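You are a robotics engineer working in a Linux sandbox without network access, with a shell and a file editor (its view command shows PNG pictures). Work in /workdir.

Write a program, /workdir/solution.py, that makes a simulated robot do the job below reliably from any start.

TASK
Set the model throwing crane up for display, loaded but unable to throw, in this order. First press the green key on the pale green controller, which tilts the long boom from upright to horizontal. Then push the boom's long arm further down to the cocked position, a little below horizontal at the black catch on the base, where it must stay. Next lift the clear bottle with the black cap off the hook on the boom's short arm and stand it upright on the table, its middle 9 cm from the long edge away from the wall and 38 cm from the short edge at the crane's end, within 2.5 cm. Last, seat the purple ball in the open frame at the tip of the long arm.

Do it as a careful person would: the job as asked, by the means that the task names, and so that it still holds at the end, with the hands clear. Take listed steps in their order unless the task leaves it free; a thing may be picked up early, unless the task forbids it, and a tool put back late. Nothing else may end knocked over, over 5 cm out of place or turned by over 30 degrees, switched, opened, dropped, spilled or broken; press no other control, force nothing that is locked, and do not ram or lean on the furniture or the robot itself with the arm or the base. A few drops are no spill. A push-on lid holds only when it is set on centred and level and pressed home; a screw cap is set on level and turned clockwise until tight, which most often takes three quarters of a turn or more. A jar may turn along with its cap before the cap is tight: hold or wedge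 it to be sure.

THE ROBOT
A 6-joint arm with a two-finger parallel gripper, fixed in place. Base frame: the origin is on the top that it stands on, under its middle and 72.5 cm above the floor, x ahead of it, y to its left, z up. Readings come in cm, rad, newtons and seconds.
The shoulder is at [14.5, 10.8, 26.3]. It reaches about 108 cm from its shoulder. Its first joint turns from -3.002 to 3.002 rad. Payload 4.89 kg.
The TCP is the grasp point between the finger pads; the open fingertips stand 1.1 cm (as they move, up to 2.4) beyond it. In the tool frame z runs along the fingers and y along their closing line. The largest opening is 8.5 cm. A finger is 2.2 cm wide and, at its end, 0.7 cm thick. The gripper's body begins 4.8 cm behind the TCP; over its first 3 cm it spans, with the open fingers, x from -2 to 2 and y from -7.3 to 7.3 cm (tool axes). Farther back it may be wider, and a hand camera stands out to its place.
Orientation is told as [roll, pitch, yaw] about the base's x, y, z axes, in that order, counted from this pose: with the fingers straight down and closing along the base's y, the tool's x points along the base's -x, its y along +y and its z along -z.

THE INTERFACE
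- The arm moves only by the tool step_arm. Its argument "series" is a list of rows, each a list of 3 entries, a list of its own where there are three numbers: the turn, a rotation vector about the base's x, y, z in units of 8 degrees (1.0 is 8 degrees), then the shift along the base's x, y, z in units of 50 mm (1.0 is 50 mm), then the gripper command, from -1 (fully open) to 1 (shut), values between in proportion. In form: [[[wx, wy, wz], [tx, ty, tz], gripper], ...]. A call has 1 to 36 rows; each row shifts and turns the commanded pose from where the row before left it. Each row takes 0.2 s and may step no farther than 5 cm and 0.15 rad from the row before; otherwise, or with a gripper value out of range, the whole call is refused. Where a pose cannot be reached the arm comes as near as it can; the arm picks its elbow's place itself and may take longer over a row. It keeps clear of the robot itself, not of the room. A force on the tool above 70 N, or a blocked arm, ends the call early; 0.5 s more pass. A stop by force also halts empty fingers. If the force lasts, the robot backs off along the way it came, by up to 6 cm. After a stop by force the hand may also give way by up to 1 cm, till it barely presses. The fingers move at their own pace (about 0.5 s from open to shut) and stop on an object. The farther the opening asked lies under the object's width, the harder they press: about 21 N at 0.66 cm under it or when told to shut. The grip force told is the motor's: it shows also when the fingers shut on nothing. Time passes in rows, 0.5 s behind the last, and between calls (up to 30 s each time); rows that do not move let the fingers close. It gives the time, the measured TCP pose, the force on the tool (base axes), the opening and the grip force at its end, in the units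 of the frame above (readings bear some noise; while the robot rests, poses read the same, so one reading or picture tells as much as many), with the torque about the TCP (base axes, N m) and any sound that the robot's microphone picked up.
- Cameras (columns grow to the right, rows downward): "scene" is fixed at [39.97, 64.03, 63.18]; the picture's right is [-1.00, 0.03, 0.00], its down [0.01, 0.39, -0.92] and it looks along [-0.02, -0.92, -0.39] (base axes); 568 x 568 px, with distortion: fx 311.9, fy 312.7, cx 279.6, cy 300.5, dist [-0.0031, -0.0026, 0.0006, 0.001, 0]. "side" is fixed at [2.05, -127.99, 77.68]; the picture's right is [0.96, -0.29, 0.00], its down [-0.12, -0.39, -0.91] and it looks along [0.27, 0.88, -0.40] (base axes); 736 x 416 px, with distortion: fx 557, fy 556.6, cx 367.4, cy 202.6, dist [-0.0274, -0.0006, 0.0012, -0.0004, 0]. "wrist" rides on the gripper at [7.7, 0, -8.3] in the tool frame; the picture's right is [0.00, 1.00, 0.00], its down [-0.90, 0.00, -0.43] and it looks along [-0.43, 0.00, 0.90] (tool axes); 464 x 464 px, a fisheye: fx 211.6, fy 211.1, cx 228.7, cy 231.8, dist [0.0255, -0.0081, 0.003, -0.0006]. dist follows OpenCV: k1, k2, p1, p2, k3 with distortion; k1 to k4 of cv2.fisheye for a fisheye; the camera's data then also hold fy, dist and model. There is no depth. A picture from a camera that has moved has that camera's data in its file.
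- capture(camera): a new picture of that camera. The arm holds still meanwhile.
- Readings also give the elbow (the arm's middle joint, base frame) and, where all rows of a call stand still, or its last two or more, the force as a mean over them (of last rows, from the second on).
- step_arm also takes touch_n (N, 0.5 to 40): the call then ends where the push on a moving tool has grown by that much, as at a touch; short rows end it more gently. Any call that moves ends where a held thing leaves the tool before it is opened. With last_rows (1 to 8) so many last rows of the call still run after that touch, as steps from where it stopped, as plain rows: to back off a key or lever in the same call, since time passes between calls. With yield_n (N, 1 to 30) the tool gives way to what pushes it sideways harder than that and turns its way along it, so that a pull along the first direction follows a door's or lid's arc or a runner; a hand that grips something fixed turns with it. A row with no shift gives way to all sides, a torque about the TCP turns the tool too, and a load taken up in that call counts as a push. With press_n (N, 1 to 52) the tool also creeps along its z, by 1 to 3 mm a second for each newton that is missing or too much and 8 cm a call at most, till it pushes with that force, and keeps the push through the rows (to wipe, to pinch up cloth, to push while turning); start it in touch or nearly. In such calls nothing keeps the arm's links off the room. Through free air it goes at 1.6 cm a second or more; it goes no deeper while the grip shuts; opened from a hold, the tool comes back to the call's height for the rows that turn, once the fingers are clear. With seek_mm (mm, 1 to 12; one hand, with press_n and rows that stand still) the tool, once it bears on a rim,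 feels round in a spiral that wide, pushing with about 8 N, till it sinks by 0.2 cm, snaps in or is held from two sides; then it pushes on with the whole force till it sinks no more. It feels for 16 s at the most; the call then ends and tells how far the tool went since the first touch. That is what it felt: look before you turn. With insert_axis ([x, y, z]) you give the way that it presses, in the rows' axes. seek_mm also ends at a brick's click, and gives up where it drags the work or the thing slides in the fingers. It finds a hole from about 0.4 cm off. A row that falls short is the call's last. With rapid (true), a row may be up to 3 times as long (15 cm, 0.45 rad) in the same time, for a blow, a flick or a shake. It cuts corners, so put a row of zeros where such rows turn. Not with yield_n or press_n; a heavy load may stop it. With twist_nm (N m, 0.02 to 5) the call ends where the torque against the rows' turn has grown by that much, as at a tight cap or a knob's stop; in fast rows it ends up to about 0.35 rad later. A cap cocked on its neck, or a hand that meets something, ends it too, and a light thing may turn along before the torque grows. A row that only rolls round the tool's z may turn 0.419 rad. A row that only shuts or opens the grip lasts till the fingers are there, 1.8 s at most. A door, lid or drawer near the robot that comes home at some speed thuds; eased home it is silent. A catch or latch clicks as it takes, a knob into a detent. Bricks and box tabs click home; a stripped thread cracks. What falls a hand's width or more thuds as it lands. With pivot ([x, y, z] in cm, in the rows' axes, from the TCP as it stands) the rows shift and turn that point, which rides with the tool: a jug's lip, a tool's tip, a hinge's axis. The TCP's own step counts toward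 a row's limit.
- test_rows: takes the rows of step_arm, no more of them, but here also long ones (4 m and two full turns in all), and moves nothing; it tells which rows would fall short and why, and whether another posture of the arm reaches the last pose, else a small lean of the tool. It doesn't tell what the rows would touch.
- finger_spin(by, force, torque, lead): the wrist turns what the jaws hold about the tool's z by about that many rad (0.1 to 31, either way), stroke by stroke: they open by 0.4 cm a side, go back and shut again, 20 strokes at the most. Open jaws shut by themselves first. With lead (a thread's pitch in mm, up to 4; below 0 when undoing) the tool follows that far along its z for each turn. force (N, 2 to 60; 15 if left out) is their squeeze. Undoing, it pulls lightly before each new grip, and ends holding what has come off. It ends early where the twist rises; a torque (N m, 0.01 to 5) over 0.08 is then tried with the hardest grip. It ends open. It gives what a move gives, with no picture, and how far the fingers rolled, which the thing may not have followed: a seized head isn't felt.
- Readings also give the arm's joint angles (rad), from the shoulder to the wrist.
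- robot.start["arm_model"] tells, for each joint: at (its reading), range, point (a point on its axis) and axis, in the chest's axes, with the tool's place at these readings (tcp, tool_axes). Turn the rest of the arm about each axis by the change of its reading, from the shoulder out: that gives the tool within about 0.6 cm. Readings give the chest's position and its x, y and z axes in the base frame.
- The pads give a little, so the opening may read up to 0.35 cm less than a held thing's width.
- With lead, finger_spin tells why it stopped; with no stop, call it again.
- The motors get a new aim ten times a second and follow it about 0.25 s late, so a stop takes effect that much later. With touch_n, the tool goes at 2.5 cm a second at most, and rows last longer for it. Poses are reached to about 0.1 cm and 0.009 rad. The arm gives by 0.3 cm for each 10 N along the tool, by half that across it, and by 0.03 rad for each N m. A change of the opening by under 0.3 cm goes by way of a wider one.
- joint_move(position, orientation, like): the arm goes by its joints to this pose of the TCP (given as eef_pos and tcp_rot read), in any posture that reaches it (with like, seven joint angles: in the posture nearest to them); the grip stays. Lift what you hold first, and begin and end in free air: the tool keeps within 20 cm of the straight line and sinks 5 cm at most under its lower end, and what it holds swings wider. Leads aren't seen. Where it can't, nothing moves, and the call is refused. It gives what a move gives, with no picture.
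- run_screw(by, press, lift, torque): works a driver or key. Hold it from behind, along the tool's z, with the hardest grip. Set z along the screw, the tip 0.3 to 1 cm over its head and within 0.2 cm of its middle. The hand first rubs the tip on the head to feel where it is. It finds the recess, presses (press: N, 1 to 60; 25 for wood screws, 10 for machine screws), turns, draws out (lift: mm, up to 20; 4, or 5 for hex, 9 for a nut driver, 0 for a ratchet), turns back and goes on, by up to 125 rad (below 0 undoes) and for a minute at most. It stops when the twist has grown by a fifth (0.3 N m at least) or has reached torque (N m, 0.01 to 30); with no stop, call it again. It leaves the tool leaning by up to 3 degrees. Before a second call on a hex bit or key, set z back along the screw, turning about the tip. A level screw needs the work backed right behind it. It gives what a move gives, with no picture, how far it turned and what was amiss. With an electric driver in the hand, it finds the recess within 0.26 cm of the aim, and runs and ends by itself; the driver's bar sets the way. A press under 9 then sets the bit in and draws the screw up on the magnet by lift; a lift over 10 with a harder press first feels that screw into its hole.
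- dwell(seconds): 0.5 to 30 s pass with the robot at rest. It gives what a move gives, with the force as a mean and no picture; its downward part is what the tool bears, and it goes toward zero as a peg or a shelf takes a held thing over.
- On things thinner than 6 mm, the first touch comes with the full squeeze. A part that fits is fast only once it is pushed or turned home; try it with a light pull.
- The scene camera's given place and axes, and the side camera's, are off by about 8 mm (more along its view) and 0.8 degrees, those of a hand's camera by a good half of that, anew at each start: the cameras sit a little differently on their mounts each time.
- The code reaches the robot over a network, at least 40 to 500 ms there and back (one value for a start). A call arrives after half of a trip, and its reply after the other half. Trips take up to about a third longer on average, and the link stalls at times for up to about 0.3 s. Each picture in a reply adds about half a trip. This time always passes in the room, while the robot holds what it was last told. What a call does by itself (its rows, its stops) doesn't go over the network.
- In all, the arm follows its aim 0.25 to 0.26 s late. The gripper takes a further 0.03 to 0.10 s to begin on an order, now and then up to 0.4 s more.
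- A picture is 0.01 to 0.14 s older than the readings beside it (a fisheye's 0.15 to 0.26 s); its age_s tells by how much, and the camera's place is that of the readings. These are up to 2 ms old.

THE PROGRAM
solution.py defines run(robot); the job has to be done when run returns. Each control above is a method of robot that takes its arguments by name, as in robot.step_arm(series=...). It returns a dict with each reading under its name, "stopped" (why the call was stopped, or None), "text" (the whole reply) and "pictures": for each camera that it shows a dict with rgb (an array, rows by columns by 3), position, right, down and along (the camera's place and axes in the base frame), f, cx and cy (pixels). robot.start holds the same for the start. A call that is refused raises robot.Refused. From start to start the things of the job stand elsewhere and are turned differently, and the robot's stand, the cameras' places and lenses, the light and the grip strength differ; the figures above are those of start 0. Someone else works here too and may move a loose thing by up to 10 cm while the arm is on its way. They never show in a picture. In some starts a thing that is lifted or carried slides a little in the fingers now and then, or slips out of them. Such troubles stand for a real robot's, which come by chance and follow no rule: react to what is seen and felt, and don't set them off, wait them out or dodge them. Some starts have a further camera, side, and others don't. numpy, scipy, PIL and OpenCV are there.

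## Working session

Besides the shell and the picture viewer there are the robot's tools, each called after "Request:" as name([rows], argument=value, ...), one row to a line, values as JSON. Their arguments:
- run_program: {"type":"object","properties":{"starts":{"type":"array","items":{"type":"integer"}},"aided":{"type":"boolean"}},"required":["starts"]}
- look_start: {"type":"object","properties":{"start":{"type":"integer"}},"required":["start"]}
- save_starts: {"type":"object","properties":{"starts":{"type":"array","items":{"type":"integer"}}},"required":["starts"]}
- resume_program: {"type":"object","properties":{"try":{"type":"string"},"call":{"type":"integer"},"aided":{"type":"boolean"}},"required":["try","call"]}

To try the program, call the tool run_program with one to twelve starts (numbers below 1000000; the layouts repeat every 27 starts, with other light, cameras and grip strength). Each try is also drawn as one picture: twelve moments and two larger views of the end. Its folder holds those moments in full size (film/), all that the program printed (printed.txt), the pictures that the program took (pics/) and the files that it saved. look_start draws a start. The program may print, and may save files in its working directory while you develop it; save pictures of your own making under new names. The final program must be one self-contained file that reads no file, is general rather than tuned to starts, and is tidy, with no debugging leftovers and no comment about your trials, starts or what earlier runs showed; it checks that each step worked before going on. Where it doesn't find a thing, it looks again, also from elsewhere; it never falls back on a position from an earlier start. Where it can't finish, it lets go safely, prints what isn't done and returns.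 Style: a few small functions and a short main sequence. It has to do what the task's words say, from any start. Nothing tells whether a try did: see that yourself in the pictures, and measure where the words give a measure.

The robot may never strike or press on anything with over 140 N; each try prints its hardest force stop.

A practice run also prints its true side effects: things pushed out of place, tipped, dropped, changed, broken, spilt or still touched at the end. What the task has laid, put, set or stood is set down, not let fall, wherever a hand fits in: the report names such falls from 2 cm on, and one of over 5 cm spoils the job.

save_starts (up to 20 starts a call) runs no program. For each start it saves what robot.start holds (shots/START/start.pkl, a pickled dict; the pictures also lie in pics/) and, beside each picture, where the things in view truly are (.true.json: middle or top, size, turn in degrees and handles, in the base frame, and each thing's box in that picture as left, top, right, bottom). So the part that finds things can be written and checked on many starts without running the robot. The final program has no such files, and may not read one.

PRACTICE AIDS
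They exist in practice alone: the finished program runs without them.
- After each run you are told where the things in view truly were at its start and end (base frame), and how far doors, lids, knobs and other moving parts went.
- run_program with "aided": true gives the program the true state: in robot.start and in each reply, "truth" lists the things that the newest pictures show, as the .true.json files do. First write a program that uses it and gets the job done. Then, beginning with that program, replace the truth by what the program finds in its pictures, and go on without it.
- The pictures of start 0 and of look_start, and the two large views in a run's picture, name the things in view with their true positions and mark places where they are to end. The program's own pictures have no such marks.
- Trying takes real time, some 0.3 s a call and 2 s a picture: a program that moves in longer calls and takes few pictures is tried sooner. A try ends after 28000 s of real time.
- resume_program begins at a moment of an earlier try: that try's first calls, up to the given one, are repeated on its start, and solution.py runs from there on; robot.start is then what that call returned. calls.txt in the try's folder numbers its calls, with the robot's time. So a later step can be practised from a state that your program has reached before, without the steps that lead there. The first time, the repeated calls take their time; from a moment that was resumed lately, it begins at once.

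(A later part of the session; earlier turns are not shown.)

```bash
cd /workdir && ls && wc -l main.py dbg.py t5.py && cat main.py
```

```text
cam.py
dbg.py
dev.sh
e1.py
e2.py
e3.py
e4.py
e5.py
e6.py
k1.py
k2.py
kin.py
lib.py
main.py
mk.sh
pics
runs
shots
solution.py
start0
t1.py
t2.py
t3.py
t4.py
t5.py
tab.py
v
vw.py
  639 main.py
   34 dbg.py
   17 t5.py
  690 total
"""Set the model throwing crane up for display: level the boom, cock it, unhook the bottle, seat the ball.

Lengths are in cm and angles in degrees. A pose of the hand is (x, y, z, yaw, lean): the hand points down,
turned by yaw about the vertical and leant about its closing line, away from its camera.
Places on the crane are (out, side, up) from the boom's pivot, with out towards the short arm.
"""
from itertools import product

import cv2
import numpy as np
from scipy import ndimage
from scipy.optimize import least_squares
from scipy.spatial.transform import Rotation

# The hand and the arm.
OPEN, SHUT = -1.0, 1.0
SHUT_TIPS = 2.35                      # shut fingertips beyond the TCP
WRIST, WRIST_LINK, WRIST_OFFSET = 24.2, 10.0, 13.3
ABOVE_UPRIGHT_BOOM, ABOVE_BOTTLE = 58.0, 33.0
LOOKOUTS = [(50, -8), (48, 14), (52, -26), (40, 28), (34, -42)]

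# The things' own measures.
BOX_TOP, KEY_TOP, KEY_PITCH = 4.4, 4.7, 2.65
PIVOT_HEIGHT, BOOM_TOP, PUSH_ARM = 18.1, 1.0, 22.0
LEVEL, COCKED, PAST_CATCH, UNLOADED = 0.5, -12.9, -16.3, -18.0      # rise of the long arm
FRAME, SEAT = (-48.9, 0, 0.4), (-0.3, 0, 2.0)                       # on the boom; the ball's middle from there
FORK_END, LOOP_BAR, HUNG_CAP = (22.4, 0, 5.2), (19.4, 0, 4.6), (23.0, 0, -3.0)      # with the boom cocked
HUNG_TILT, GRASP_LEAN = 17.0, 8.0
CAP_RADIUS, CAP_HALF, CAP_HEIGHT, BOTTLE_RADIUS, BALL_RADIUS = 3.65, 1.25, 19.55, 4.4, 2.6
FROM_LONG_EDGE, FROM_SHORT_EDGE = 9.0, 38.0

UP = np.array([0.0, 0.0, 1.0])


class Trouble(Exception):
    """A step that cannot be finished."""


def turn(yaw, lean=0.0):
    return Rotation.from_euler("ZY", [yaw, lean], degrees=True).as_matrix()


def pose(place, yaw, lean=0.0):
    return np.array([*place, yaw, lean], float)


def backed(start, by):
    """The pose drawn back along the fingers."""
    return pose(start[:3] + by * turn(*start[3:])[:, 2], *start[3:])


def unit(vectors):
    return vectors / np.linalg.norm(vectors, axis=-1, keepdims=True)


def apart(a, b):
    """Horizontal distance."""
    return np.hypot(a[0] - b[0], a[1] - b[1])


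def heading(vector):
    return np.degrees(np.arctan2(vector[1], vector[0]))


class Crane:
    def __init__(self, pivot, yaw):
        self.pivot, self.yaw = pivot, yaw

    def at(self, place, rise=0.0):
        """A place on the crane, or on its boom at that rise, in the base frame."""
        return self.pivot + np.asarray(place, float) @ turn(self.yaw, rise).T


# ---------------------------------------------------------------- the hand

class Hand:
    def __init__(self, robot):
        self.robot, self.reading = robot, robot.start
        self.grip, self.mount = OPEN, np.zeros(6)
        self.aim = pose(robot.start["eef_pos"], 0)
        self.aim = self.measured()

    def measured(self):
        _, lean, yaw = np.degrees(self.reading["tcp_rot"])
        return pose(self.reading["eef_pos"], yaw - 360 * round((yaw - self.aim[3]) / 360), lean)

    def rows(self, goals, step, swing):
        rows, here = [], self.aim
        for goal in goals:
            way = goal - here
            count = int(max(np.linalg.norm(way[:3]) / step, np.hypot(*way[3:]) / swing)) + 1
            for i in range(count):
                before, after = (turn(*(here + way * k / count)[3:]) for k in (i, i + 1))
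                spin = Rotation.from_matrix(after @ before.T).as_rotvec(degrees=True)
                rows.append([list(spin / 8), list(way[:3] / count / 5), self.grip])
            here = goal
        return rows

    def reach(self, *goals, step=4.0, swing=7.5, **guard):
        """Go straight from pose to pose. Tells whether the hand got there unstopped."""
        rows = self.rows([*goals, goals[-1]], step, swing)
        for first in range(0, len(rows), 36):
            self.reading = self.robot.step_arm(series=rows[first:first + 36], **guard)
            if self.reading["stopped"] or "out of reach" in self.reading["text"]:
                self.aim = self.measured()
                return False
        self.aim = goals[-1]
        self.aim = (self.aim + self.measured()) / 2
        return True

    def move(self, *goals, **how):
        if not self.reach(*goals, **how):
            raise Trouble(f"the arm did not get through ({self.reading['stopped'] or 'out of reach'})")

    def raised(self, by):
        return self.aim + pose(by * UP, 0)

    def travel(self, goal, height):
        """Up to that height at least, across, and down to the goal."""
        top = max(height, goal[2])
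        over = pose((*goal[:2], top), *goal[3:])
        self.move(self.raised(max(top - self.aim[2], 0)), over, goal)

    def fingers(self, grip):
        self.grip = grip
        self.reading = self.robot.step_arm(series=[[[0, 0, 0], [0, 0, 0], grip]] * 3)

    def holds(self, width):
        return self.grip == SHUT and abs(self.reading["grip_width"] - width) < 0.7

    def wait(self, seconds):
        self.reading = self.robot.dwell(seconds=seconds)

    def look(self):
        return View(self.robot.capture(camera="wrist")["pictures"]["wrist"], self.mount)

    def search(self, what, places, find, height=0.0):
        """Look from one pose after the other until find(view) gives something."""
        for place in places:
            self.travel(place, height)
            found = find(self.look())
            if found is not None:
                return found
        raise Trouble(f"{what} was not found")


# ---------------------------------------------------------------- seeing

class View:
    """A picture of the hand's fisheye camera, scaled so that the room's usual grey is 1."""

    def __init__(self, picture, mount):
        self.picture = picture
        rgb = picture["rgb"].astype(np.float32)
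        size = len(rgb)
        self.rgb = rgb / np.median(rgb[size // 8:size * 5 // 8, size // 6:size * 5 // 6], axis=(0, 1))
        self.remount(mount)

    def remount(self, mount):
        """Correct the camera's given place and axes by a shift and a turn in its own axes."""
        axes = np.array([self.picture[name] for name in ("right", "down", "along")])
        self.eye = self.picture["position"] + mount[:3] @ axes
        self.axes = Rotation.from_rotvec(mount[3:], degrees=True).as_matrix() @ axes
        return self

    def pixels(self, points):
        lens = self.picture
        x, y, z = np.moveaxis((points - self.eye) @ self.axes.T, -1, 0)
        off = np.hypot(x, y) + 1e-9
        angle = np.arctan2(off, z)
        scale = angle * np.polyval([*lens["dist"][::-1], 1], angle ** 2) / off
        return np.stack([lens["f"] * x * scale + lens["cx"], lens["fy"] * y * scale + lens["cy"]], -1)

    def rays(self, pixels):
        lens = self.picture
        matrix = np.array([[lens["f"], 0, lens["cx"]], [0, lens["fy"], lens["cy"]], [0, 0, 1]])
        flat = cv2.fisheye.undistortPoints(pixels.reshape(-1, 1, 2).astype(float), matrix, np.array(lens["dist"]))
        return unit(np.c_[flat[:, 0], np.ones(len(flat))] @ self.axes)

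    def colour(self, points):
        where = np.moveaxis(self.pixels(points)[..., ::-1], -1, 0)
        return np.stack([ndimage.map_coordinates(self.rgb[..., c], where, order=1) for c in range(3)], -1)

    def light(self, points):
        return np.log(self.colour(points).mean(-1) + 0.2)

    def spots(self, mask_of, middle, reach, grain):
        """(area, middle) of the patches that mask_of picks on the level plane round middle, largest first."""
        steps = np.arange(-reach, reach, grain)
        grid = middle + np.stack(np.meshgrid(steps, steps, [0.0], indexing="ij"), -1)[:, :, 0]
        labels, count = ndimage.label(ndimage.binary_fill_holes(mask_of(self.colour(grid))))
        patches = [grid[box][labels[box] == i + 1] for i, box in enumerate(ndimage.find_objects(labels))]
        return [(len(patch) * grain ** 2, patch.mean(0)) for patch in sorted(patches, key=len, reverse=True)]


def tinted(strong, weak, least):
    """Mask of the colours whose strong channels all exceed their weak ones by that share."""
    def mask_of(rgb):
        high, low = (rgb[..., ["rgb".index(name) for name in names]] for names in (strong, weak))
        return high.min(-1) - low.max(-1) > least * (rgb.max(-1) + 0.2)
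    return mask_of


def find_controller(view):
    """Rough middle of the pale box that bears a teal display."""
    def pale(rgb):
        return ndimage.binary_opening(ndimage.binary_fill_holes(rgb[..., 1] > 1.6), np.ones((9, 9)))
    below = np.array([*view.eye[:2], BOX_TOP])
    displays = [middle for area, middle in view.spots(tinted("gb", "r", 0.08), below, 45, 0.3) if area > 2]
    for area, middle in view.spots(pale, below, 45, 0.3):
        if 60 < area < 200 and any(apart(middle, display) < 5 for display in displays):
            return middle
    return None


def find_keys(view, near):
    """Middles of the green key, the yellow key and the display."""
    found = []
    for mask_of, height, least, most in ((tinted("g", "rb", 0.13), KEY_TOP - 0.1, 0.25, 2.5),
                                         (tinted("rg", "b", 0.25), KEY_TOP - 0.1, 0.4, 2.5),
                                         (tinted("gb", "r", 0.12), BOX_TOP, 8, 25)):
        found.append([middle for area, middle in view.spots(mask_of, np.array([*near[:2], height]), 14, 0.07)
                      if least < area < most])
    for green, yellow, display in product(*found):
        if abs(apart(green, yellow) - 2 * KEY_PITCH) < 0.6 and max(apart(green, display), apart(yellow, display)) < 6:
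            return np.array([green, yellow, display])
    return None


def fit_mount(views, sightings):
    """The camera's true seat on the hand, from the same marks seen from several poses, and the misfit."""
    seen = [view.pixels(marks) for view, marks in zip(views, sightings)]
    heights = sightings[0][:, 2]

    def misfit(guess):
        marks = np.c_[guess[6:].reshape(-1, 2), heights]
        errors = [view.remount(guess[:6]).pixels(marks) - pixels for view, pixels in zip(views, seen)]
        return np.r_[np.ravel(errors), 0.4 * guess[:6]]
    fit = least_squares(misfit, np.r_[np.zeros(6), sightings[0][:, :2].ravel()], loss="soft_l1")
    return fit.x[:6], np.sqrt(np.mean(fit.fun ** 2))


def find_pivot(view):
    """The crane, from the two magenta spacers on its axle. Its short arm points away from the robot."""
    spots = view.spots(tinted("rb", "g", 0.12), np.array([*view.eye[:2], PIVOT_HEIGHT]), 45, 0.12)
    spacers = [middle for area, middle in spots if 1 < area < 9]
    for a, b in product(spacers, repeat=2):
        out = np.cross(a - b, UP)
        if 3.2 < apart(a, b) < 6.5 and out @ a > 0:
            return Crane((a + b) / 2, heading(out))
    return None


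def boom_contrast(view, crane, rise, span):
    """How much lighter than both its sides the boom's line is over that span."""
    line = crane.at([(out, 0, 0.7) for out in np.linspace(*span, 60)], rise)
    across = unit(np.cross(line[-1] - line[0], line - view.eye))
    light = view.light(line + np.array([-1.6, -1.1, -0.55, 0.55, 1.1, 1.6])[:, None, None] * across)
    return np.mean(light[2:4].min(0) - (light[:2].mean(0) + light[4:].mean(0)) / 2)


def find_crane(view):
    """The crane as seen from straight above its boom, which gives its line exactly."""
    rough = find_pivot(view)
    if rough is None:
        return None
    best = rough
    for sides, yaws in ((np.arange(-0.6, 0.7, 0.3), np.arange(-12, 12, 0.7)),
                        (np.arange(-0.3, 0.31, 0.05), np.arange(-1, 1.01, 0.15))):
        guesses = [Crane(best.at((0, side, 0)), best.yaw + yaw) for side, yaw in product(sides, yaws)]
        best = max(guesses, key=lambda crane: boom_contrast(view, crane, LEVEL, (-30, 15)))
    return best if boom_contrast(view, best, LEVEL, (-30, 15)) > 0.3 else None


def find_rise(view, crane):
    """The long arm's angle above the horizontal, from a view beside the crane."""
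    contrast, rise = max((boom_contrast(view, crane, rise, (-28, 14)), rise) for rise in np.arange(-24, 46, 0.25))
    return rise if contrast > 0.15 else None


def best_shift(view, light, dark, axes, reach):
    """The shift along two axes at which the light and dark points fit the picture best, and their contrast."""
    shift = np.zeros(3)
    for span, grain in ((reach, 0.2), (0.3, 0.04)):
        steps = np.arange(-span, span + grain / 2, grain)
        shifts = shift + np.array(list(product(steps, steps))) @ axes[:, :2].T
        contrast = (view.light(light + shifts[:, None]) - view.light(dark + shifts[:, None])).mean(1)
        shift = shifts[contrast.argmax()]
    return shift, contrast.max()


def find_cap(view, near, axis, reach):
    """Middle of the cap at that height, from the outline of its black side."""
    side = unit(np.cross(axis, view.eye - near))
    front = np.cross(side, axis)
    angles = np.radians(np.linspace(-75, 75, 25))[:, None]
    arc = CAP_RADIUS * (np.cos(angles) * front + np.sin(angles) * side)
    ends = [(sign * CAP_RADIUS * side + up * axis, sign * side) for sign in (-1, 1) for up in np.linspace(-1, 1, 9)]
    rim = np.vstack([arc + CAP_HALF * axis, arc - CAP_HALF * axis, [point for point, _ in ends]])
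    out = np.vstack([[axis] * len(arc), [-axis] * len(arc), [way for _, way in ends]])
    shift, contrast = best_shift(view, near + rim + 0.3 * out, near + rim - 0.3 * out, np.eye(3), reach)
    return near + shift if contrast > 0.25 else None


def find_frame(view, crane, rise):
    """Middle of the open frame at the long arm's tip, from its light bars round a dark opening."""
    axes, middle = turn(crane.yaw, rise), crane.at(FRAME, rise)
    bars = [(along, sign * 1.7, 0, 0, sign, 0) for sign in (-1, 1) for along in np.linspace(-1.5, 1.5, 9)]
    bars += [(sign * 2.0, along, 0, sign, 0, 0) for sign in (-1, 1) for along in np.linspace(-1.2, 1.2, 9)]
    edge, out = (part @ axes.T for part in np.hsplit(np.array(bars), 2))
    shift, contrast = best_shift(view, middle + edge + 0.2 * out, middle + edge - 0.2 * out, axes, 1.6)
    return middle + shift if contrast > 0.2 else None


def find_edge(view, start, yaw, length, depth):
    """(point, outward normal) of the table's edge, sought up to depth beyond start in about that direction."""
    def step_at(offsets, yaw):
        out, along = turn(yaw)[:, 0], turn(yaw)[:, 1]
        line = start + offsets[:, None, None] * out + np.linspace(-length / 2, length / 2, 96)[:, None] * along
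        step = np.log(view.colour(line + 0.35 * out) + 0.1) - np.log(view.colour(line - 0.35 * out) + 0.1)
        return np.sqrt(np.linalg.norm(step.reshape(-1, 8, 12, 3).mean(2), axis=-1)).mean(1) ** 2
    offsets, yaws = np.arange(0, depth, 0.12), yaw + np.arange(-10, 10.1, 0.4)
    steps = np.array([step_at(offsets, one) for one in yaws])
< truncated 1 character >   row, column = np.unravel_index(steps.argmax(), steps.shape)
    out = turn(yaws[row])[:, 0]
    return (start + offsets[column] * out, out) if steps.max() > 2.5 * np.median(steps) else None


def find_ball(view, height=BALL_RADIUS):
    """Middle of the purple ball, if its outline is round and as large as it must look at that height."""
    purple = tinted("b", "rg", 0.14)(view.rgb) & (view.rgb[..., 0] > 0.97 * view.rgb[..., 1])
    outlines, _ = cv2.findContours(purple.astype(np.uint8), cv2.RETR_EXTERNAL, cv2.CHAIN_APPROX_NONE)
    for outline in sorted(outlines, key=len, reverse=True)[:5]:
        if cv2.contourArea(outline) < 60:
            continue
        rays = view.rays(cv2.convexHull(outline))
        cone = np.linalg.lstsq(rays, np.ones(len(rays)), rcond=None)[0]
        way, angles = unit(cone), np.arccos(np.clip(rays @ unit(cone), -1, 1))
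        distance = (height - view.eye[2]) / way[2]
        if angles.std() < 0.12 * angles.mean() and abs(distance * np.sin(angles.mean()) / BALL_RADIUS - 1) < 0.2:
            return view.eye + distance * way
    return None


# ---------------------------------------------------------------- keeping clear

def beads(a, b, radius):
    """A rod as a row of spheres (x, y, z, radius)."""
    count = int(np.linalg.norm(np.subtract(b, a)) / max(radius / 2, 1)) + 2
    return np.c_[np.linspace(a, b, count), np.full(count, radius)]


HAND_SHAPE = np.vstack([beads((0, side * 4.6, -0.2), (0, side * 4.6, 2), 1.1) for side in (-1, 1)]
                       + [beads((0, -5.4, up), (0, 5.4, up), 2.2) for up in (4.5, 7.5)]
                       + [beads((0, 0, 11), (0, 0, WRIST), 4.2), beads((-7.8, 0, 9.3), (3.8, 0, 9.6), 2.3)])


def arm_shape(hand_pose, shoulder):
    """Spheres round the open hand and the two wrist links behind it."""
    axes = turn(*hand_pose[3:])
    wrist = hand_pose[:3] + WRIST * axes[:, 2]
    swing = heading(wrist - shoulder) - np.degrees(np.arcsin(min(WRIST_OFFSET / apart(wrist, shoulder), 1)))
    left = turn(swing)[:, 1]
    knee = wrist + WRIST_LINK * unit(np.cross(axes[:, 2], left))
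    return np.vstack([np.c_[hand_pose[:3] + HAND_SHAPE[:, :3] @ axes.T, HAND_SHAPE[:, 3]],
                      beads(wrist, knee, 4.5), beads(knee, knee - (WRIST_OFFSET + 1) * left, 5.0)])


def clearance(shape, obstacles):
    gaps = np.linalg.norm(shape[:, None, :3] - obstacles[:, :3], axis=-1) - shape[:, 3:] - obstacles[:, 3]
    return gaps.min()


class Site:
    """What is known of the table and the things on it."""

    def __init__(self, shoulder, crane, keys):
        self.shoulder, self.crane, self.keys = shoulder, crane, keys
        self.bottle = None

    def obstacles(self):
        at, low = self.crane.at, 3 - PIVOT_HEIGHT
        rods = [(at((-33, 0, low + 1)), at((0, 0, low + 1)), 5.5),                  # base and winch
                (at((-28, 7, low)), at((-10, 6, low)), 2.5),                        # catch motor and bracket
                (at((-1, 0, low)), at((-1, 0, -3)), 6.0),                           # tower
                (at((-50, 0, 0), UNLOADED), at((22, 0, 0), UNLOADED), 2.5),         # boom
                (at((-25, 12, low - 1)), at((-1, 6.5, -1.5)), 0.8),                 # sensor cable
                (self.keys[0] * (1, 1, 0), self.keys[2] * (1, 1, 0), 6.0)]          # controller
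        if self.bottle is not None:
            foot, loop = self.bottle * (1, 1, 0), self.bottle + turn(self.crane.yaw) @ (-5, 0, 0)
            rods += [(foot, self.bottle - 1.5 * UP, BOTTLE_RADIUS), (loop, loop + 5.5 * UP, 1.7)]
        return np.vstack([beads(*rod) for rod in rods])

    def room(self, poses):
        obstacles = self.obstacles()
        return min(clearance(arm_shape(one, self.shoulder), obstacles) for one in poses)

    def ball_grasp(self, ball):
        """The grasp of the ball that leaves the arm the most room, as upright as may be."""
        def worth(grasp):
            room = self.room([backed(grasp, by) for by in (0, 4, 8, 13)])
            return min(room, 3) - 0.02 * abs(grasp[4]) - 0.002 * abs(grasp[3] + 90)
        bearing = heading(ball - self.shoulder)
        yaws = [yaw for yaw in range(-210, 151, 15) if abs(bearing - 20 - yaw) < 155]
        grasp = max((backed(pose(ball, yaw, lean), 0.5) for yaw in yaws for lean in range(-30, 31, 10)), key=worth)
        if self.room([grasp]) < 0:
            raise Trouble("there is no room to grasp the ball")
        return grasp


# ---------------------------------------------------------------- the steps

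def near_keys(site, offset, yaw):
    return pose(site.keys[0] + turn(site.crane.yaw) @ offset, site.crane.yaw + yaw)


def survey(hand):
    """Find the crane and the controller, and learn the camera's seat on the hand from the keys."""
    def both(view):
        found = find_pivot(view), find_controller(view)
        return None if any(one is None for one in found) else found
    lookouts = [pose((x, y, ABOVE_UPRIGHT_BOOM), 0) for x, y in LOOKOUTS]
    crane, box = hand.search("the crane with its controller", lookouts, both)
    site = Site(np.array(hand.robot.start["arm_model"]["point"][0]), crane, [box])
    hand.move(near_keys(site, (10, 6, ABOVE_UPRIGHT_BOOM - BOX_TOP), 0))
    for _ in range(3):
        views, sightings = [], []
        for offset, yaw in (((9, 8, 26), 0), ((4, 3, 24), -170), ((3, 11, 11), -170),
                            ((11, 2, 11), -90), ((3, 1, 9), 0)):
            hand.move(near_keys(site, offset, yaw))
            view = hand.look()
            keys = find_keys(view, site.keys[0])
            if keys is not None:
                site.keys = keys
                views.append(view)
                sightings.append(keys)
        if len(views) >= 4:
            mount, misfit = fit_mount(views, sightings)
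            if misfit < 0.7:
                hand.mount = mount
                return site
    raise Trouble("the controller's keys were not made out")


def press_green_key(hand, site):
    """Hover over the key till it lies right under the fingertips, then press it."""
    hand.fingers(SHUT)
    for _ in range(5):
        places = [hand.aim] + [near_keys(site, offset, 0) for offset in ((5, 2, 16), (9, 8, 26))]
        site.keys = hand.search("the green key", places, lambda view: find_keys(view, site.keys[0]))
        green, yellow, _ = site.keys
        row = (heading(yellow - green) - site.crane.yaw) % 180 - 90
        press = pose((*green[:2], KEY_TOP + SHUT_TIPS), site.crane.yaw + row)
        if np.linalg.norm(hand.measured()[:3] - backed(press, 3)[:3]) < 0.3:
            hand.reach(backed(press, 0.6), backed(press, -0.7), step=0.12, touch_n=5)
            hand.move(backed(press, 8))
            return
        hand.travel(backed(press, 3), press[2] + 3)
    raise Trouble("the hand did not come to rest over the green key")


def boom_rise(hand, site):
    places = [pose(site.crane.at(place), site.crane.yaw - 90) for place in ((-10, 17, 17), (-14, 22, 22))]
    return hand.search("the boom", places, lambda view: find_rise(view, site.crane), ABOVE_BOTTLE)


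def level_boom(hand, site):
    for _ in range(3):
        press_green_key(hand, site)
        hand.fingers(OPEN)
        hand.wait(3)
        if abs(boom_rise(hand, site) - LEVEL) < 8:
            places = [pose(site.crane.at(place), site.crane.yaw) for place in ((-4, 0, 20), (0, 0, 25), (-7, 1, 18))]
            site.crane = hand.search("the boom's line", places, find_crane)
            return
        hand.move(near_keys(site, (5, 2, 16), 0))
    raise Trouble("the boom did not come level")


def cock_boom(hand, site):
    """Push the long arm past the catch with shut fingers, and ease it back onto the catch."""
    def touching(rise):
        out, rise = 1.1 - PUSH_ARM, np.radians(rise)
        return pose(site.crane.at((-PUSH_ARM, 0, BOOM_TOP / np.cos(rise) - out * np.tan(rise) + SHUT_TIPS)),
                    site.crane.yaw)
    for deeper in (0, 1, 2):
        hand.grip = SHUT
        hand.travel(backed(touching(LEVEL), 1.5), ABOVE_BOTTLE)
        hand.reach(touching(PAST_CATCH - deeper), step=0.25, touch_n=8)
        hand.move(touching(COCKED + 3), step=0.25)
        hand.move(hand.raised(6))
        hand.grip = OPEN
        if boom_rise(hand, site) < COCKED + 3:
            return
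    raise Trouble("the boom did not stay at the catch")


def find_goal(hand, site):
    """Where the bottle is to stand, measured from the table's two edges."""
    crane, edges = site.crane, []
    for start, yaw, places in (((-14, 32), 0, ((-10, 30, 18), (-16, 40, 26), (-6, 24, 24))),
                               ((-24, -4.5), -90, ((-24, -6, 18), (-16, -4, 24), (-28, -8, 22)))):
        start = crane.at((*start, -PIVOT_HEIGHT))
        places = [pose(crane.at(place), crane.yaw + yaw) for place in places]
        edges.append(hand.search("the table's edge", places,
                                 lambda view: find_edge(view, start, crane.yaw + yaw, 38, 18), ABOVE_BOTTLE))
    (long_point, long_out), (short_point, short_out) = edges
    goal = np.linalg.solve([long_out[:2], short_out[:2]],
                           [long_point @ long_out - FROM_LONG_EDGE, short_point @ short_out - FROM_SHORT_EDGE])
    return np.array([*goal, CAP_HEIGHT])


def unhook_bottle(hand, site):
    """Take the cap from above, just beyond the fork, and lift the loop over the hook's tip.

    Returns the cap's place from the TCP, with the bottle upright in the hand."""
    crane = site.crane
    hung, axis = crane.at(HUNG_CAP), turn(crane.yaw, HUNG_TILT)[:, 2]
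    places = [pose(hung + turn(crane.yaw) @ place, crane.yaw - 90) for place in ((1, 10, 14), (-1, 13, 16))]
    for _ in range(3):
        cap = hand.search("the bottle's cap", places, lambda view: find_cap(view, hung, axis, 2), ABOVE_BOTTLE)
        side = (cap - hung) @ turn(crane.yaw)[:, 1]
        gate = crane.at(np.add(FORK_END, (2.7, side, 0)))
        way_in = [backed(pose(gate, crane.yaw, lean), by) for by, lean in ((4, -4), (0, 0), (-4, 5), (-7.5, GRASP_LEAN))]
        hand.travel(way_in[0], gate[2] + 7)
        hand.move(way_in[0])
        if hand.reach(*way_in[1:], step=0.4, swing=1.2, touch_n=4):
            hand.fingers(SHUT)
        if hand.holds(2 * CAP_RADIUS):
            grasp, bar = hand.measured(), crane.at(np.add(LOOP_BAR, (0, side, 0)))
            axes = turn(crane.yaw)

            def lifted(out, up, back):
                arm = turn(crane.yaw, -back) @ axes.T @ (grasp[:3] - bar)
                return pose(bar + axes @ (out, 0, up) + arm, crane.yaw, GRASP_LEAN - back)
            way_out = [lifted(*one) for one in ((-0.4, 1.7, 2), (-0.4, 4.7, 10), (1.5, 4.7, 14), (4, 4.7, HUNG_TILT))]
            if hand.reach(*way_out, step=0.35, swing=1.2, touch_n=9):
                return turn(crane.yaw, -HUNG_TILT) @ axes.T @ (cap - grasp[:3])
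            if hand.holds(2 * CAP_RADIUS):
                hand.move(way_out[0], grasp, step=0.35, swing=1.2)
        hand.fingers(OPEN)
        hand.move(*[one for one in way_in[::-1] if one[2] > hand.aim[2]] or way_in[:1], step=0.8, swing=2.5)
    raise Trouble("the bottle did not come off the hook")


def set_down(hand, target):
    """Lower what the hand holds till it rests, at about that pose, and let go. Tells whether it did."""
    hand.move(target + pose(1.5 * UP, 0), step=1.5)
    hand.reach(target - pose(1.5 * UP, 0), step=0.12, touch_n=3)
    hand.fingers(OPEN)
    hand.move(hand.raised(9), step=1.5)


def standing_cap(hand, site, near):
    places = [pose(near + turn(site.crane.yaw) @ place, site.crane.yaw + yaw)
              for place, yaw in (((-9, 0, 14), 0), ((0, 10, 14), -90))]
    return hand.search("the standing bottle", places, lambda view: find_cap(view, near, UP, 6), ABOVE_BOTTLE)


def stand_bottle(hand, site):
    goal = find_goal(hand, site)
    cap_offset = unhook_bottle(hand, site)
    target = pose(goal - cap_offset, *hand.aim[3:])
    out, side = turn(site.crane.yaw)[:, :2].T
    over = target + pose(3.5 * UP, 0)
    hand.move(hand.aim + pose(12 * side - out + 2 * UP, 0), over + pose(18 * out, 0), over, step=2.5)
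    set_down(hand, target)
    site.bottle = standing_cap(hand, site, goal)
    if apart(site.bottle, goal) > 1.5:
        raise Trouble("the bottle stands off its place")


def locate_ball(hand, site):
    places = [pose(site.crane.at(place), site.crane.yaw + yaw)
              for place, yaw in (((-6, 20, 20), 0), ((-6, 42, 20), 0), ((-24, 14, 20), -90), ((-12, 60, 24), 0),
                                 ((-36, 0, 20), -90))]
    return hand.search("the ball", places, find_ball, ABOVE_BOTTLE)


def pick_ball(hand, site):
    """Grasp the ball where a last look from just above it shows it, and lift it."""
    ball = None
    for _ in range(6):
        ball = locate_ball(hand, site) if ball is None else ball
        grasp = site.ball_grasp(ball)
        hand.travel(backed(grasp, 12), ABOVE_BOTTLE)
        before, ball = ball, find_ball(hand.look())
        if ball is None or apart(ball, before) > 1:
            continue
        grasp = backed(pose(ball, *grasp[3:]), 0.5)
        hand.move(backed(grasp, 6))
        if hand.reach(grasp, step=0.5, touch_n=5):
            hand.fingers(SHUT)
        if not hand.holds(2 * BALL_RADIUS):
            hand.fingers(OPEN)
        hand.reach(backed(grasp, 12), step=1.5)
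        if hand.holds(2 * BALL_RADIUS):
            return
        hand.fingers(OPEN)
        ball = None
    raise Trouble("the ball could not be picked up")


def seat_ball(hand, site):
    crane = site.crane
    rise = boom_rise(hand, site)
    if rise > COCKED + 3:
        raise Trouble("the boom has left the catch")
    yaw = crane.yaw - 180
    places = [pose(crane.at(FRAME, UNLOADED) + turn(crane.yaw) @ place, yaw) for place in ((-1, 0, 12), (2, 0, 15))]
    frame = hand.search("the frame", places, lambda view: find_frame(view, crane, UNLOADED), ABOVE_BOTTLE)
    seat = frame + turn(crane.yaw, UNLOADED) @ SEAT
    target = backed(pose(seat, yaw), 0.5)
    for _ in range(3):
        pick_ball(hand, site)
        for height in (16, ABOVE_BOTTLE):
            start, end = (pose((*one[:2], height), *one[3:]) for one in (hand.aim, target))
            if site.room(np.linspace(start, end, 20)) > 2:
                break
        hand.move(start, end, step=2.5)
        set_down(hand, target)
        ball = find_ball(hand.look(), seat[2])
        if ball is not None and apart(ball, seat) < 1:
            return
    raise Trouble("the ball did not stay in the frame")


def run(robot):
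    hand = Hand(robot)
    steps = [(level_boom, "level the boom"), (cock_boom, "cock the boom"),
             (stand_bottle, "stand the bottle on the table"), (seat_ball, "seat the ball")]
    try:
        site = survey(hand)
        while steps:
            steps[0][0](hand, site)
            steps.pop(0)
        hand.move(hand.raised(12))
    except (Trouble, robot.Refused) as trouble:
        print(f"Stopped: {trouble}. Not done: {', '.join(name for _, name in steps)}.")
```

```bash
cd /workdir && cat dbg.py dev.sh t5.py vw.py tab.py cam.py
```

```text
# ---- development logging (not part of the final program)
import pickle as _pk, time as _tm
def _fmt(v):
    if isinstance(v,Crane): return 'Crane(%s, %.2f)'%(np.round(v.pivot,2),v.yaw)
    if isinstance(v,(tuple,list)): return '('+', '.join(_fmt(x) for x in v)+')'
    if isinstance(v,np.ndarray): return str(np.round(v,2).tolist())
    if isinstance(v,float): return '%.2f'%v
    return str(v)
def _wrap(name):
    f=globals()[name]
    def g(*a,**k):
        t=_tm.process_time(); r=f(*a,**k); print('  %s -> %s  (%.1fs)'%(name,_fmt(r),_tm.process_time()-t)); return r
    globals()[name]=g
for _n in ('find_controller','find_keys','fit_mount','find_pivot','find_crane','find_rise','best_shift','find_cap','find_frame','find_edge','find_ball','find_goal'):
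    if _n in globals(): _wrap(_n)
class _Rob:
    def __init__(s,r): s.r=r; s.start=r.start; s.Refused=r.Refused; s.n=0
    def __getattr__(s,name):
        def call(**k):
            r=getattr(s.r,name)(**k); s.n+=1
            if name=='capture': print(s.n,'capture')
            elif 'eef_pos' in r:
                print(s.n,name,len(k.get('series',[])),k.get('touch_n',''),'t',r['time'],r['eef_pos'],np.round(np.degrees(r['tcp_rot'])).tolist(),'F',r['ft_force'],'w',r['grip_width'],'STOP '+r['stopped'][:110] if r['stopped'] else '',[l[:160] for l in r['text'].split('\n') if 'heard' in l or 'out of reach' in l] or '')
            else: print(s.n,name,r['text'][:300])
            return r
        return call
_look=Hand.look
def _look2(self):
    v=_look(self); _pk.dump(dict(pic=v.picture,mount=self.mount),open('v%03d.pkl'%self.robot.n,'wb')); return v
Hand.look=_look2
_run=run
def run(robot): _run(_Rob(robot))
#!/bin/bash
cat /workdir/main.py /workdir/dbg.py "$@" > /workdir/solution.py
from main import *
from cam import pic
from tab import truth
import pickle,time
Z=np.zeros(6); np.set_printoptions(precision=2,suppress=True)
V=lambda f:View(pic('runs/'+f+'_wrist.pkl'),Z)
for st in range(27):
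    v=View(pickle.load(open(f'shots/{st}/start.pkl','rb'))['pictures']['wrist'],Z); T=truth(st); o=np.array(T['long boom']['pivot'])
    c=find_pivot(v); b=find_controller(v); ball=find_ball(v)
    print(st,v.eye,'piv',c and (c.pivot-o,round(c.yaw,1)),'box',None if b is None else b-o-[-29.2,17.7,-13.7],'ball',None if ball is None else ball-T['plastic ball']['centre'])
for f in('003_start0/c1','003_start0/c2','003_start0/c3','003_start0/e1'): print(find_keys(V(f),np.array([31,-12,4])))
cr=Crane(np.array([59.4,-28.9,18.1]),0)
for f in('003_start0/c1','003_start0/over','003_start0/e1','008_start0/s2','008_start0/s1'): print(f,find_rise(V(f),cr))
for f in('005_start0/h3','005_start0/h6'): print(find_cap(V(f),cr.at(HUNG_CAP),turn(0,17)[:,2],2))
print(find_cap(V('008_start0/s2'),np.array([47,0,19.5]),UP,6))
for f in('008_start0/f1','008_start0/f2'): print(find_frame(V(f),cr,-18),cr.at(FRAME,-18))
print(find_edge(V('003_start0/over'),cr.at((-14,32,-18.1)),0,38,18),find_edge(V('008_start0/f0'),cr.at((-24,-4.5,-18.1)),-90,38,18))
import sys,pickle,cv2,numpy as np
def load(f):
    if f.endswith('.png'): return cv2.imread(f)
    return cv2.cvtColor(pickle.load(open(f,'rb'))['pic']['rgb'],cv2.COLOR_RGB2BGR)
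def sheet(fs,out,scale=2,cols=2,gamma=0.8):
    ims=[]
    for f in fs:
        box=None
        if ':' in f: f,b=f.split(':'); box=list(map(int,b.split(',')))
        im=load(f)
        if box: im=im[box[1]:box[3],box[0]:box[2]]
        im=(255*(im/255.)**gamma).astype(np.uint8)
        im=cv2.resize(im,None,fx=scale,fy=scale,interpolation=cv2.INTER_CUBIC if scale>=1 else cv2.INTER_AREA)
        cv2.putText(im,'/'.join(f.split('/')[-2:])[:40],(3,14),0,0.45,(0,255,255),1); ims.append(im)
    h=max(i.shape[0] for i in ims); w=max(i.shape[1] for i in ims)
    ims=[cv2.copyMakeBorder(i,0,h-i.shape[0],0,w-i.shape[1],0) for i in ims]
    while len(ims)%cols: ims.append(ims[0]*0)
    cv2.imwrite(out,np.vstack([np.hstack(ims[i:i+cols]) for i in range(0,len(ims),cols)]))
if __name__=='__main__':
    sheet(sys.argv[4:],sys.argv[1],float(sys.argv[2]),int(sys.argv[3]))
import json,pickle,glob,numpy as np
def truth(s):
    T={}
    for f in glob.glob(f'shots/{s}/pics/*.true.json'):
        for t in json.load(open(f))['things']: T[t['name']]=t
    return T
if __name__=='__main__':
  for s in range(27):
    T=truth(s); st=pickle.load(open(f'shots/{s}/start.pkl','rb'))
    b=T['long boom']; ax=b['axis']
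    g=lambda n,k: T.get(n,{}).get(k)
    print(s,'eef',st['eef_pos'],st['tcp_rot'],'chest',st['chest position'],list(st['pictures']))
    print('   piv',b['pivot'],ax,b['shut_open'],'key',g('level key','centre'),'ball',g('plastic ball','centre'),g('plastic ball','size'),'frame',g('boom ball frame','top'),g('boom ball frame','size'))
    print('   bottle',g('drinking bottle','centre'),g('drinking bottle','size'),g('drinking bottle','tilt'),'table',g('grey table','centre'),g('grey table','size'),g('grey table','yaw'), [n for n in T if n not in('level key','long boom','drinking bottle','grey table','plastic ball','boom ball frame','winch string','angle sensor cable')])
    print('   scene',st['pictures']['scene']['position'],st['pictures']['scene']['f'],st['pictures']['scene']['rgb'].shape, 'wrist',st['pictures']['wrist']['f'],st['pictures']['wrist']['rgb'].shape,st['pictures']['wrist']['model'])
import numpy as np,cv2,pickle
def pic(f): return pickle.load(open(f,'rb'))['pic']
def KK(p): return np.array([[p['f'],0,p['cx']],[0,p['fy'],p['cy']],[0,0,1.]])
def CR(p): return np.array([p['right'],p['down'],p['along']],float)
def proj(p,X):
    X=np.asarray(X,float); c=(X.reshape(-1,3)-p['position'])@CR(p).T
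    if p['model']=='fisheye':
        r=np.hypot(c[:,0],c[:,1])+1e-9; t=np.arctan2(r,c[:,2]); k=p['dist']
        d=t*(1+k[0]*t**2+k[1]*t**4+k[2]*t**6+k[3]*t**8)/r
        u=np.c_[p['f']*c[:,0]*d+p['cx'],p['fy']*c[:,1]*d+p['cy']]
    else: u=cv2.projectPoints(c,np.zeros(3),np.zeros(3),KK(p),np.array(p['dist'],float))[0][:,0]
    return u.reshape(X.shape[:-1]+(2,))
def ray(p,uv):
    uv=np.asarray(uv,float).reshape(-1,1,2)
    n=(cv2.fisheye.undistortPoints if p['model']=='fisheye' else cv2.undistortPoints)(uv,KK(p),np.array(p['dist'],float))[:,0]
    d=np.c_[n,np.ones(len(n))]@CR(p); return d/np.linalg.norm(d,axis=1)[:,None]
def tri(obs):
    A=np.zeros((3,3)); b=np.zeros(3); L=[]
    for p,uv in obs:
        d=ray(p,uv)[0]; M=np.eye(3)-np.outer(d,d); A+=M; b+=M@p['position']; L.append((M,p['position']))
    X=np.linalg.solve(A,b); return X,[round(float(np.linalg.norm(M@(X-c))),2) for M,c in L]
def onplane(p,uv,ax,v):
    d=ray(p,uv)[0]; return p['position']+d*(v-p['position'][ax])/d[ax]
def ortho(p,o,u,v,w,h,res=0.05,grid=True,gamma=0.7):
    a,b=np.meshgrid(np.arange(0,w,res),np.arange(0,h,res))
    X=np.array(o,float)+a[...,None]*np.array(u,float)+b[...,None]*np.array(v,float)
    m=proj(p,X).astype(np.float32); im=cv2.remap(cv2.cvtColor(p['rgb'],cv2.COLOR_RGB2BGR),m[...,0],m[...,1],cv2.INTER_CUBIC)
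    im=(255*(im/255.)**gamma).astype(np.uint8)
    if grid:
        ov=im.copy(); iu=np.argmax(np.abs(u)); iv=np.argmax(np.abs(v)); st=1 if w<25 else 5
        for k in range(0,int(w)+1,st): x=int(k/res); cv2.line(ov,(x,0),(x,im.shape[0]),(0,255,255),1); cv2.putText(im,'%g'%(o[iu]+k*u[iu]),(x+1,10),0,0.35,(0,0,255),1); cv2.putText(ov,'%g'%(o[iu]+k*u[iu]),(x+1,10),0,0.35,(0,0,255),1)
        for k in range(0,int(h)+1,st): y=int(k/res); cv2.line(ov,(0,y),(im.shape[1],y),(0,255,255),1); cv2.putText(im,'%g'%(o[iv]+k*v[iv]),(1,y-2),0,0.35,(0,0,255),1); cv2.putText(ov,'%g'%(o[iv]+k*v[iv]),(1,y-2),0,0.35,(0,0,255),1)
        im=cv2.addWeighted(im,0.8,ov,0.2,0)
    return im
```

View /workdir/start0/pics/000_scene.png

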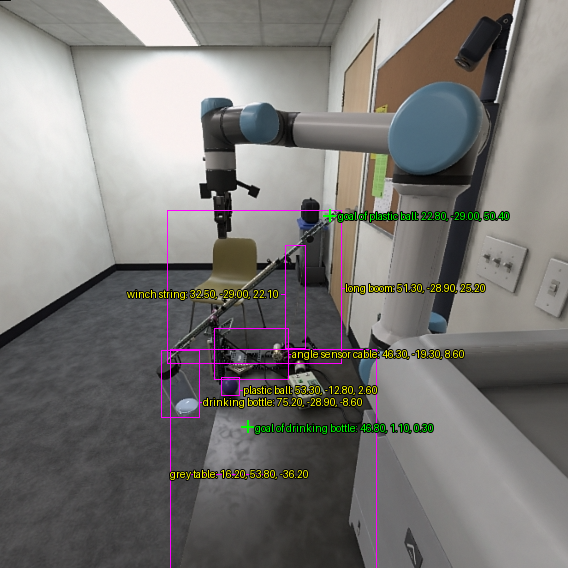

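```bash
cd /workdir && python vw.py v/a.png 0.75 4 shots/{0,1,2,3,4,5,7,8,9,11,16,25}/pics/000_wrist.png; ls shots/0/pics; python t5.py
```

```text
000_scene.json
000_scene.png
000_scene.true.json
000_side.json
000_side.png
000_side.true.json
000_wrist.json
000_wrist.png
000_wrist.true.json
0 [ 44.85 -19.64  56.4 ] piv (array([-0.13, -0.44,  0.  ]), np.float64(0.5)) box [-0.19 -0.15  0.  ] ball [-0.41 -0.3   0.  ]
1 [42.05 -2.91 60.02] piv (array([0.14, 0.17, 0.  ]), np.float64(2.4)) box [0.32 0.8  0.  ] ball [0.04 0.66 0.  ]
2 [51.02 -0.87 52.84] piv (array([ 0.36, -0.51,  0.  ]), np.float64(10.3)) box None ball [-0.32  0.03  0.  ]
3 [47.85 -7.91 57.44] piv (array([ 0.03, -1.26,  0.  ]), np.float64(0.8)) box None ball [ 0.04 -0.44  0.  ]
4 [ 37.73 -21.87  57.75] piv (array([0.7 , 0.42, 0.  ]), np.float64(-0.4)) box [-23.77 -40.73   0.  ] ball [0.12 0.62 0.  ]
5 [39.36 -9.83 53.95] piv (array([-0.07, -0.89,  0.  ]), np.float64(7.0)) box None ball [-0.48 -0.86  0.  ]
6 [ 23.63 -35.68  62.51] piv (array([ 1.06, -0.39,  0.  ]), np.float64(-2.3)) box None ball [ 0.19 -1.1   0.  ]
7 [ 36.14 -35.06  55.59] piv (array([-0.04,  0.29,  0.  ]), np.float64(0.1)) box [-20.2    5.75   0.  ] ball [ 0.1  -0.29  0.  ]
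8 [39.71 14.93 53.91] piv None box [ 0.29 -0.61  0.  ] ball [ 0.11 -1.03  0.  ]
9 [ 19.52 -49.02  54.25] piv None box None ball [-0.57 -1.25  0.  ]
10 [ 36.41 -17.67  63.08] piv (array([0.1 , 0.15, 0.  ]), np.float64(1.2)) box [-0.2   0.42  0.  ] ball [-0.21  0.38  0.  ]
11 [45.15 -9.99 55.22] piv (array([ 0.67, -0.3 ,  0.  ]), np.float64(6.6)) box [ 0.74 -0.38  0.  ] ball [ 0.28 -0.43  0.  ]
12 [ 41.62 -26.7   56.38] piv (array([0.8 , 0.74, 0.  ]), np.float64(-0.2)) box None ball [0.44 0.82 0.  ]
13 [47.64 -8.92 57.24] piv (array([-0.41, -1.43,  0.  ]), np.float64(1.0)) box None ball [-0.4  -1.14  0.  ]
14 [ 29.86 -29.15  62.79] piv (array([-0.27,  0.44,  0.  ]), np.float64(0.7)) box [-0.7   0.51  0.  ] ball [-0.67  0.52  0.  ]
15 [ 33.77 -23.17  60.89] piv (array([ 0.71, -0.21,  0.  ]), np.float64(3.5)) box None ball [0.3 0.  0. ]
16 [52.63 13.24 53.85] piv None box [1.05 0.51 0.  ] ball [ 0.27 -0.02  0.  ]
17 [ 13.65 -51.95  55.55] piv None box None ball [-0.16 -0.34 -0.  ]
18 [45.41 -5.79 63.3 ] piv (array([0.17, 0.28, 0.  ]), np.float64(4.8)) box [0.23 0.4  0.  ] ball [-0.15  0.26  0.  ]
19 [45.42 -0.62 53.59] piv (array([-0.66, -1.34,  0.  ]), np.float64(-2.2)) box [-0.74  0.01  0.  ] ball [-1.04 -0.02  0.  ]
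20 [ 37.62 -18.56  58.57] piv (array([-0.45, -0.32,  0.  ]), np.float64(0.6)) box [-0.39  0.27  0.  ] ball [-0.36  0.05  0.  ]
21 [48.95  0.97 58.87] piv (array([-0.22, -2.1 ,  0.  ]), np.float64(0.0)) box None ball [-0.35 -0.53  0.  ]
22 [ 34.73 -17.47  63.17] piv (array([ 0.33, -0.25,  0.  ]), np.float64(2.7)) box [-0.42  0.02  0.  ] ball [-0.28  0.15  0.  ]
23 [35.61 -3.02 63.39] piv (array([ 0.63, -0.52,  0.  ]), np.float64(6.6)) box [0.12 0.28 0.  ] ball [0.11 0.09 0.  ]
24 [ 45.29 -18.12  54.1 ] piv (array([ 0.33, -0.75,  0.  ]), np.float64(2.7)) box None ball [ 0.24 -0.71  0.  ]
25 [ 18.28 -46.97  54.38] piv None box None ball [0.97 0.34 0.  ]
26 [47.69 -6.7  54.93] piv (array([ 0.02, -0.46,  0.  ]), np.float64(-4.3)) box None ball [ 0.29 -0.01  0.  ]
[[ 31.29 -12.36   4.6 ]
 [ 29.86  -7.22   4.6 ]
 [ 27.18 -10.09   4.4 ]]
[[ 31.51 -12.21   4.6 ]
 [ 30.06  -7.05   4.6 ]
 [ 27.4   -9.89   4.4 ]]
[[ 31.57 -12.25   4.6 ]
 [ 30.08  -7.07   4.6 ]
 [ 27.43  -9.92   4.4 ]]
[[ 31.59 -12.33   4.6 ]
 [ 30.15  -7.23   4.6 ]
 [ 27.52 -10.06   4.4 ]]
003_start0/c1 None
003_start0/over None
003_start0/e1 None
008_start0/s2 -17.5
008_start0/s1 None
[ 82.34 -28.96  15.1 ]
[ 82.3  -29.04  15.1 ]
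[46.94  1.06 19.5 ]
[ 12.98 -29.     3.44] [ 12.77 -28.9    3.37]
[ 13.02 -28.92   3.45] [ 12.77 -28.9    3.37]
(array([55.72,  3.03,  0.  ]), array([ 1.  , -0.01, -0.  ])) (array([ 35.4, -33.4,   0. ]), array([-0.07, -1.  , -0.  ]))
```

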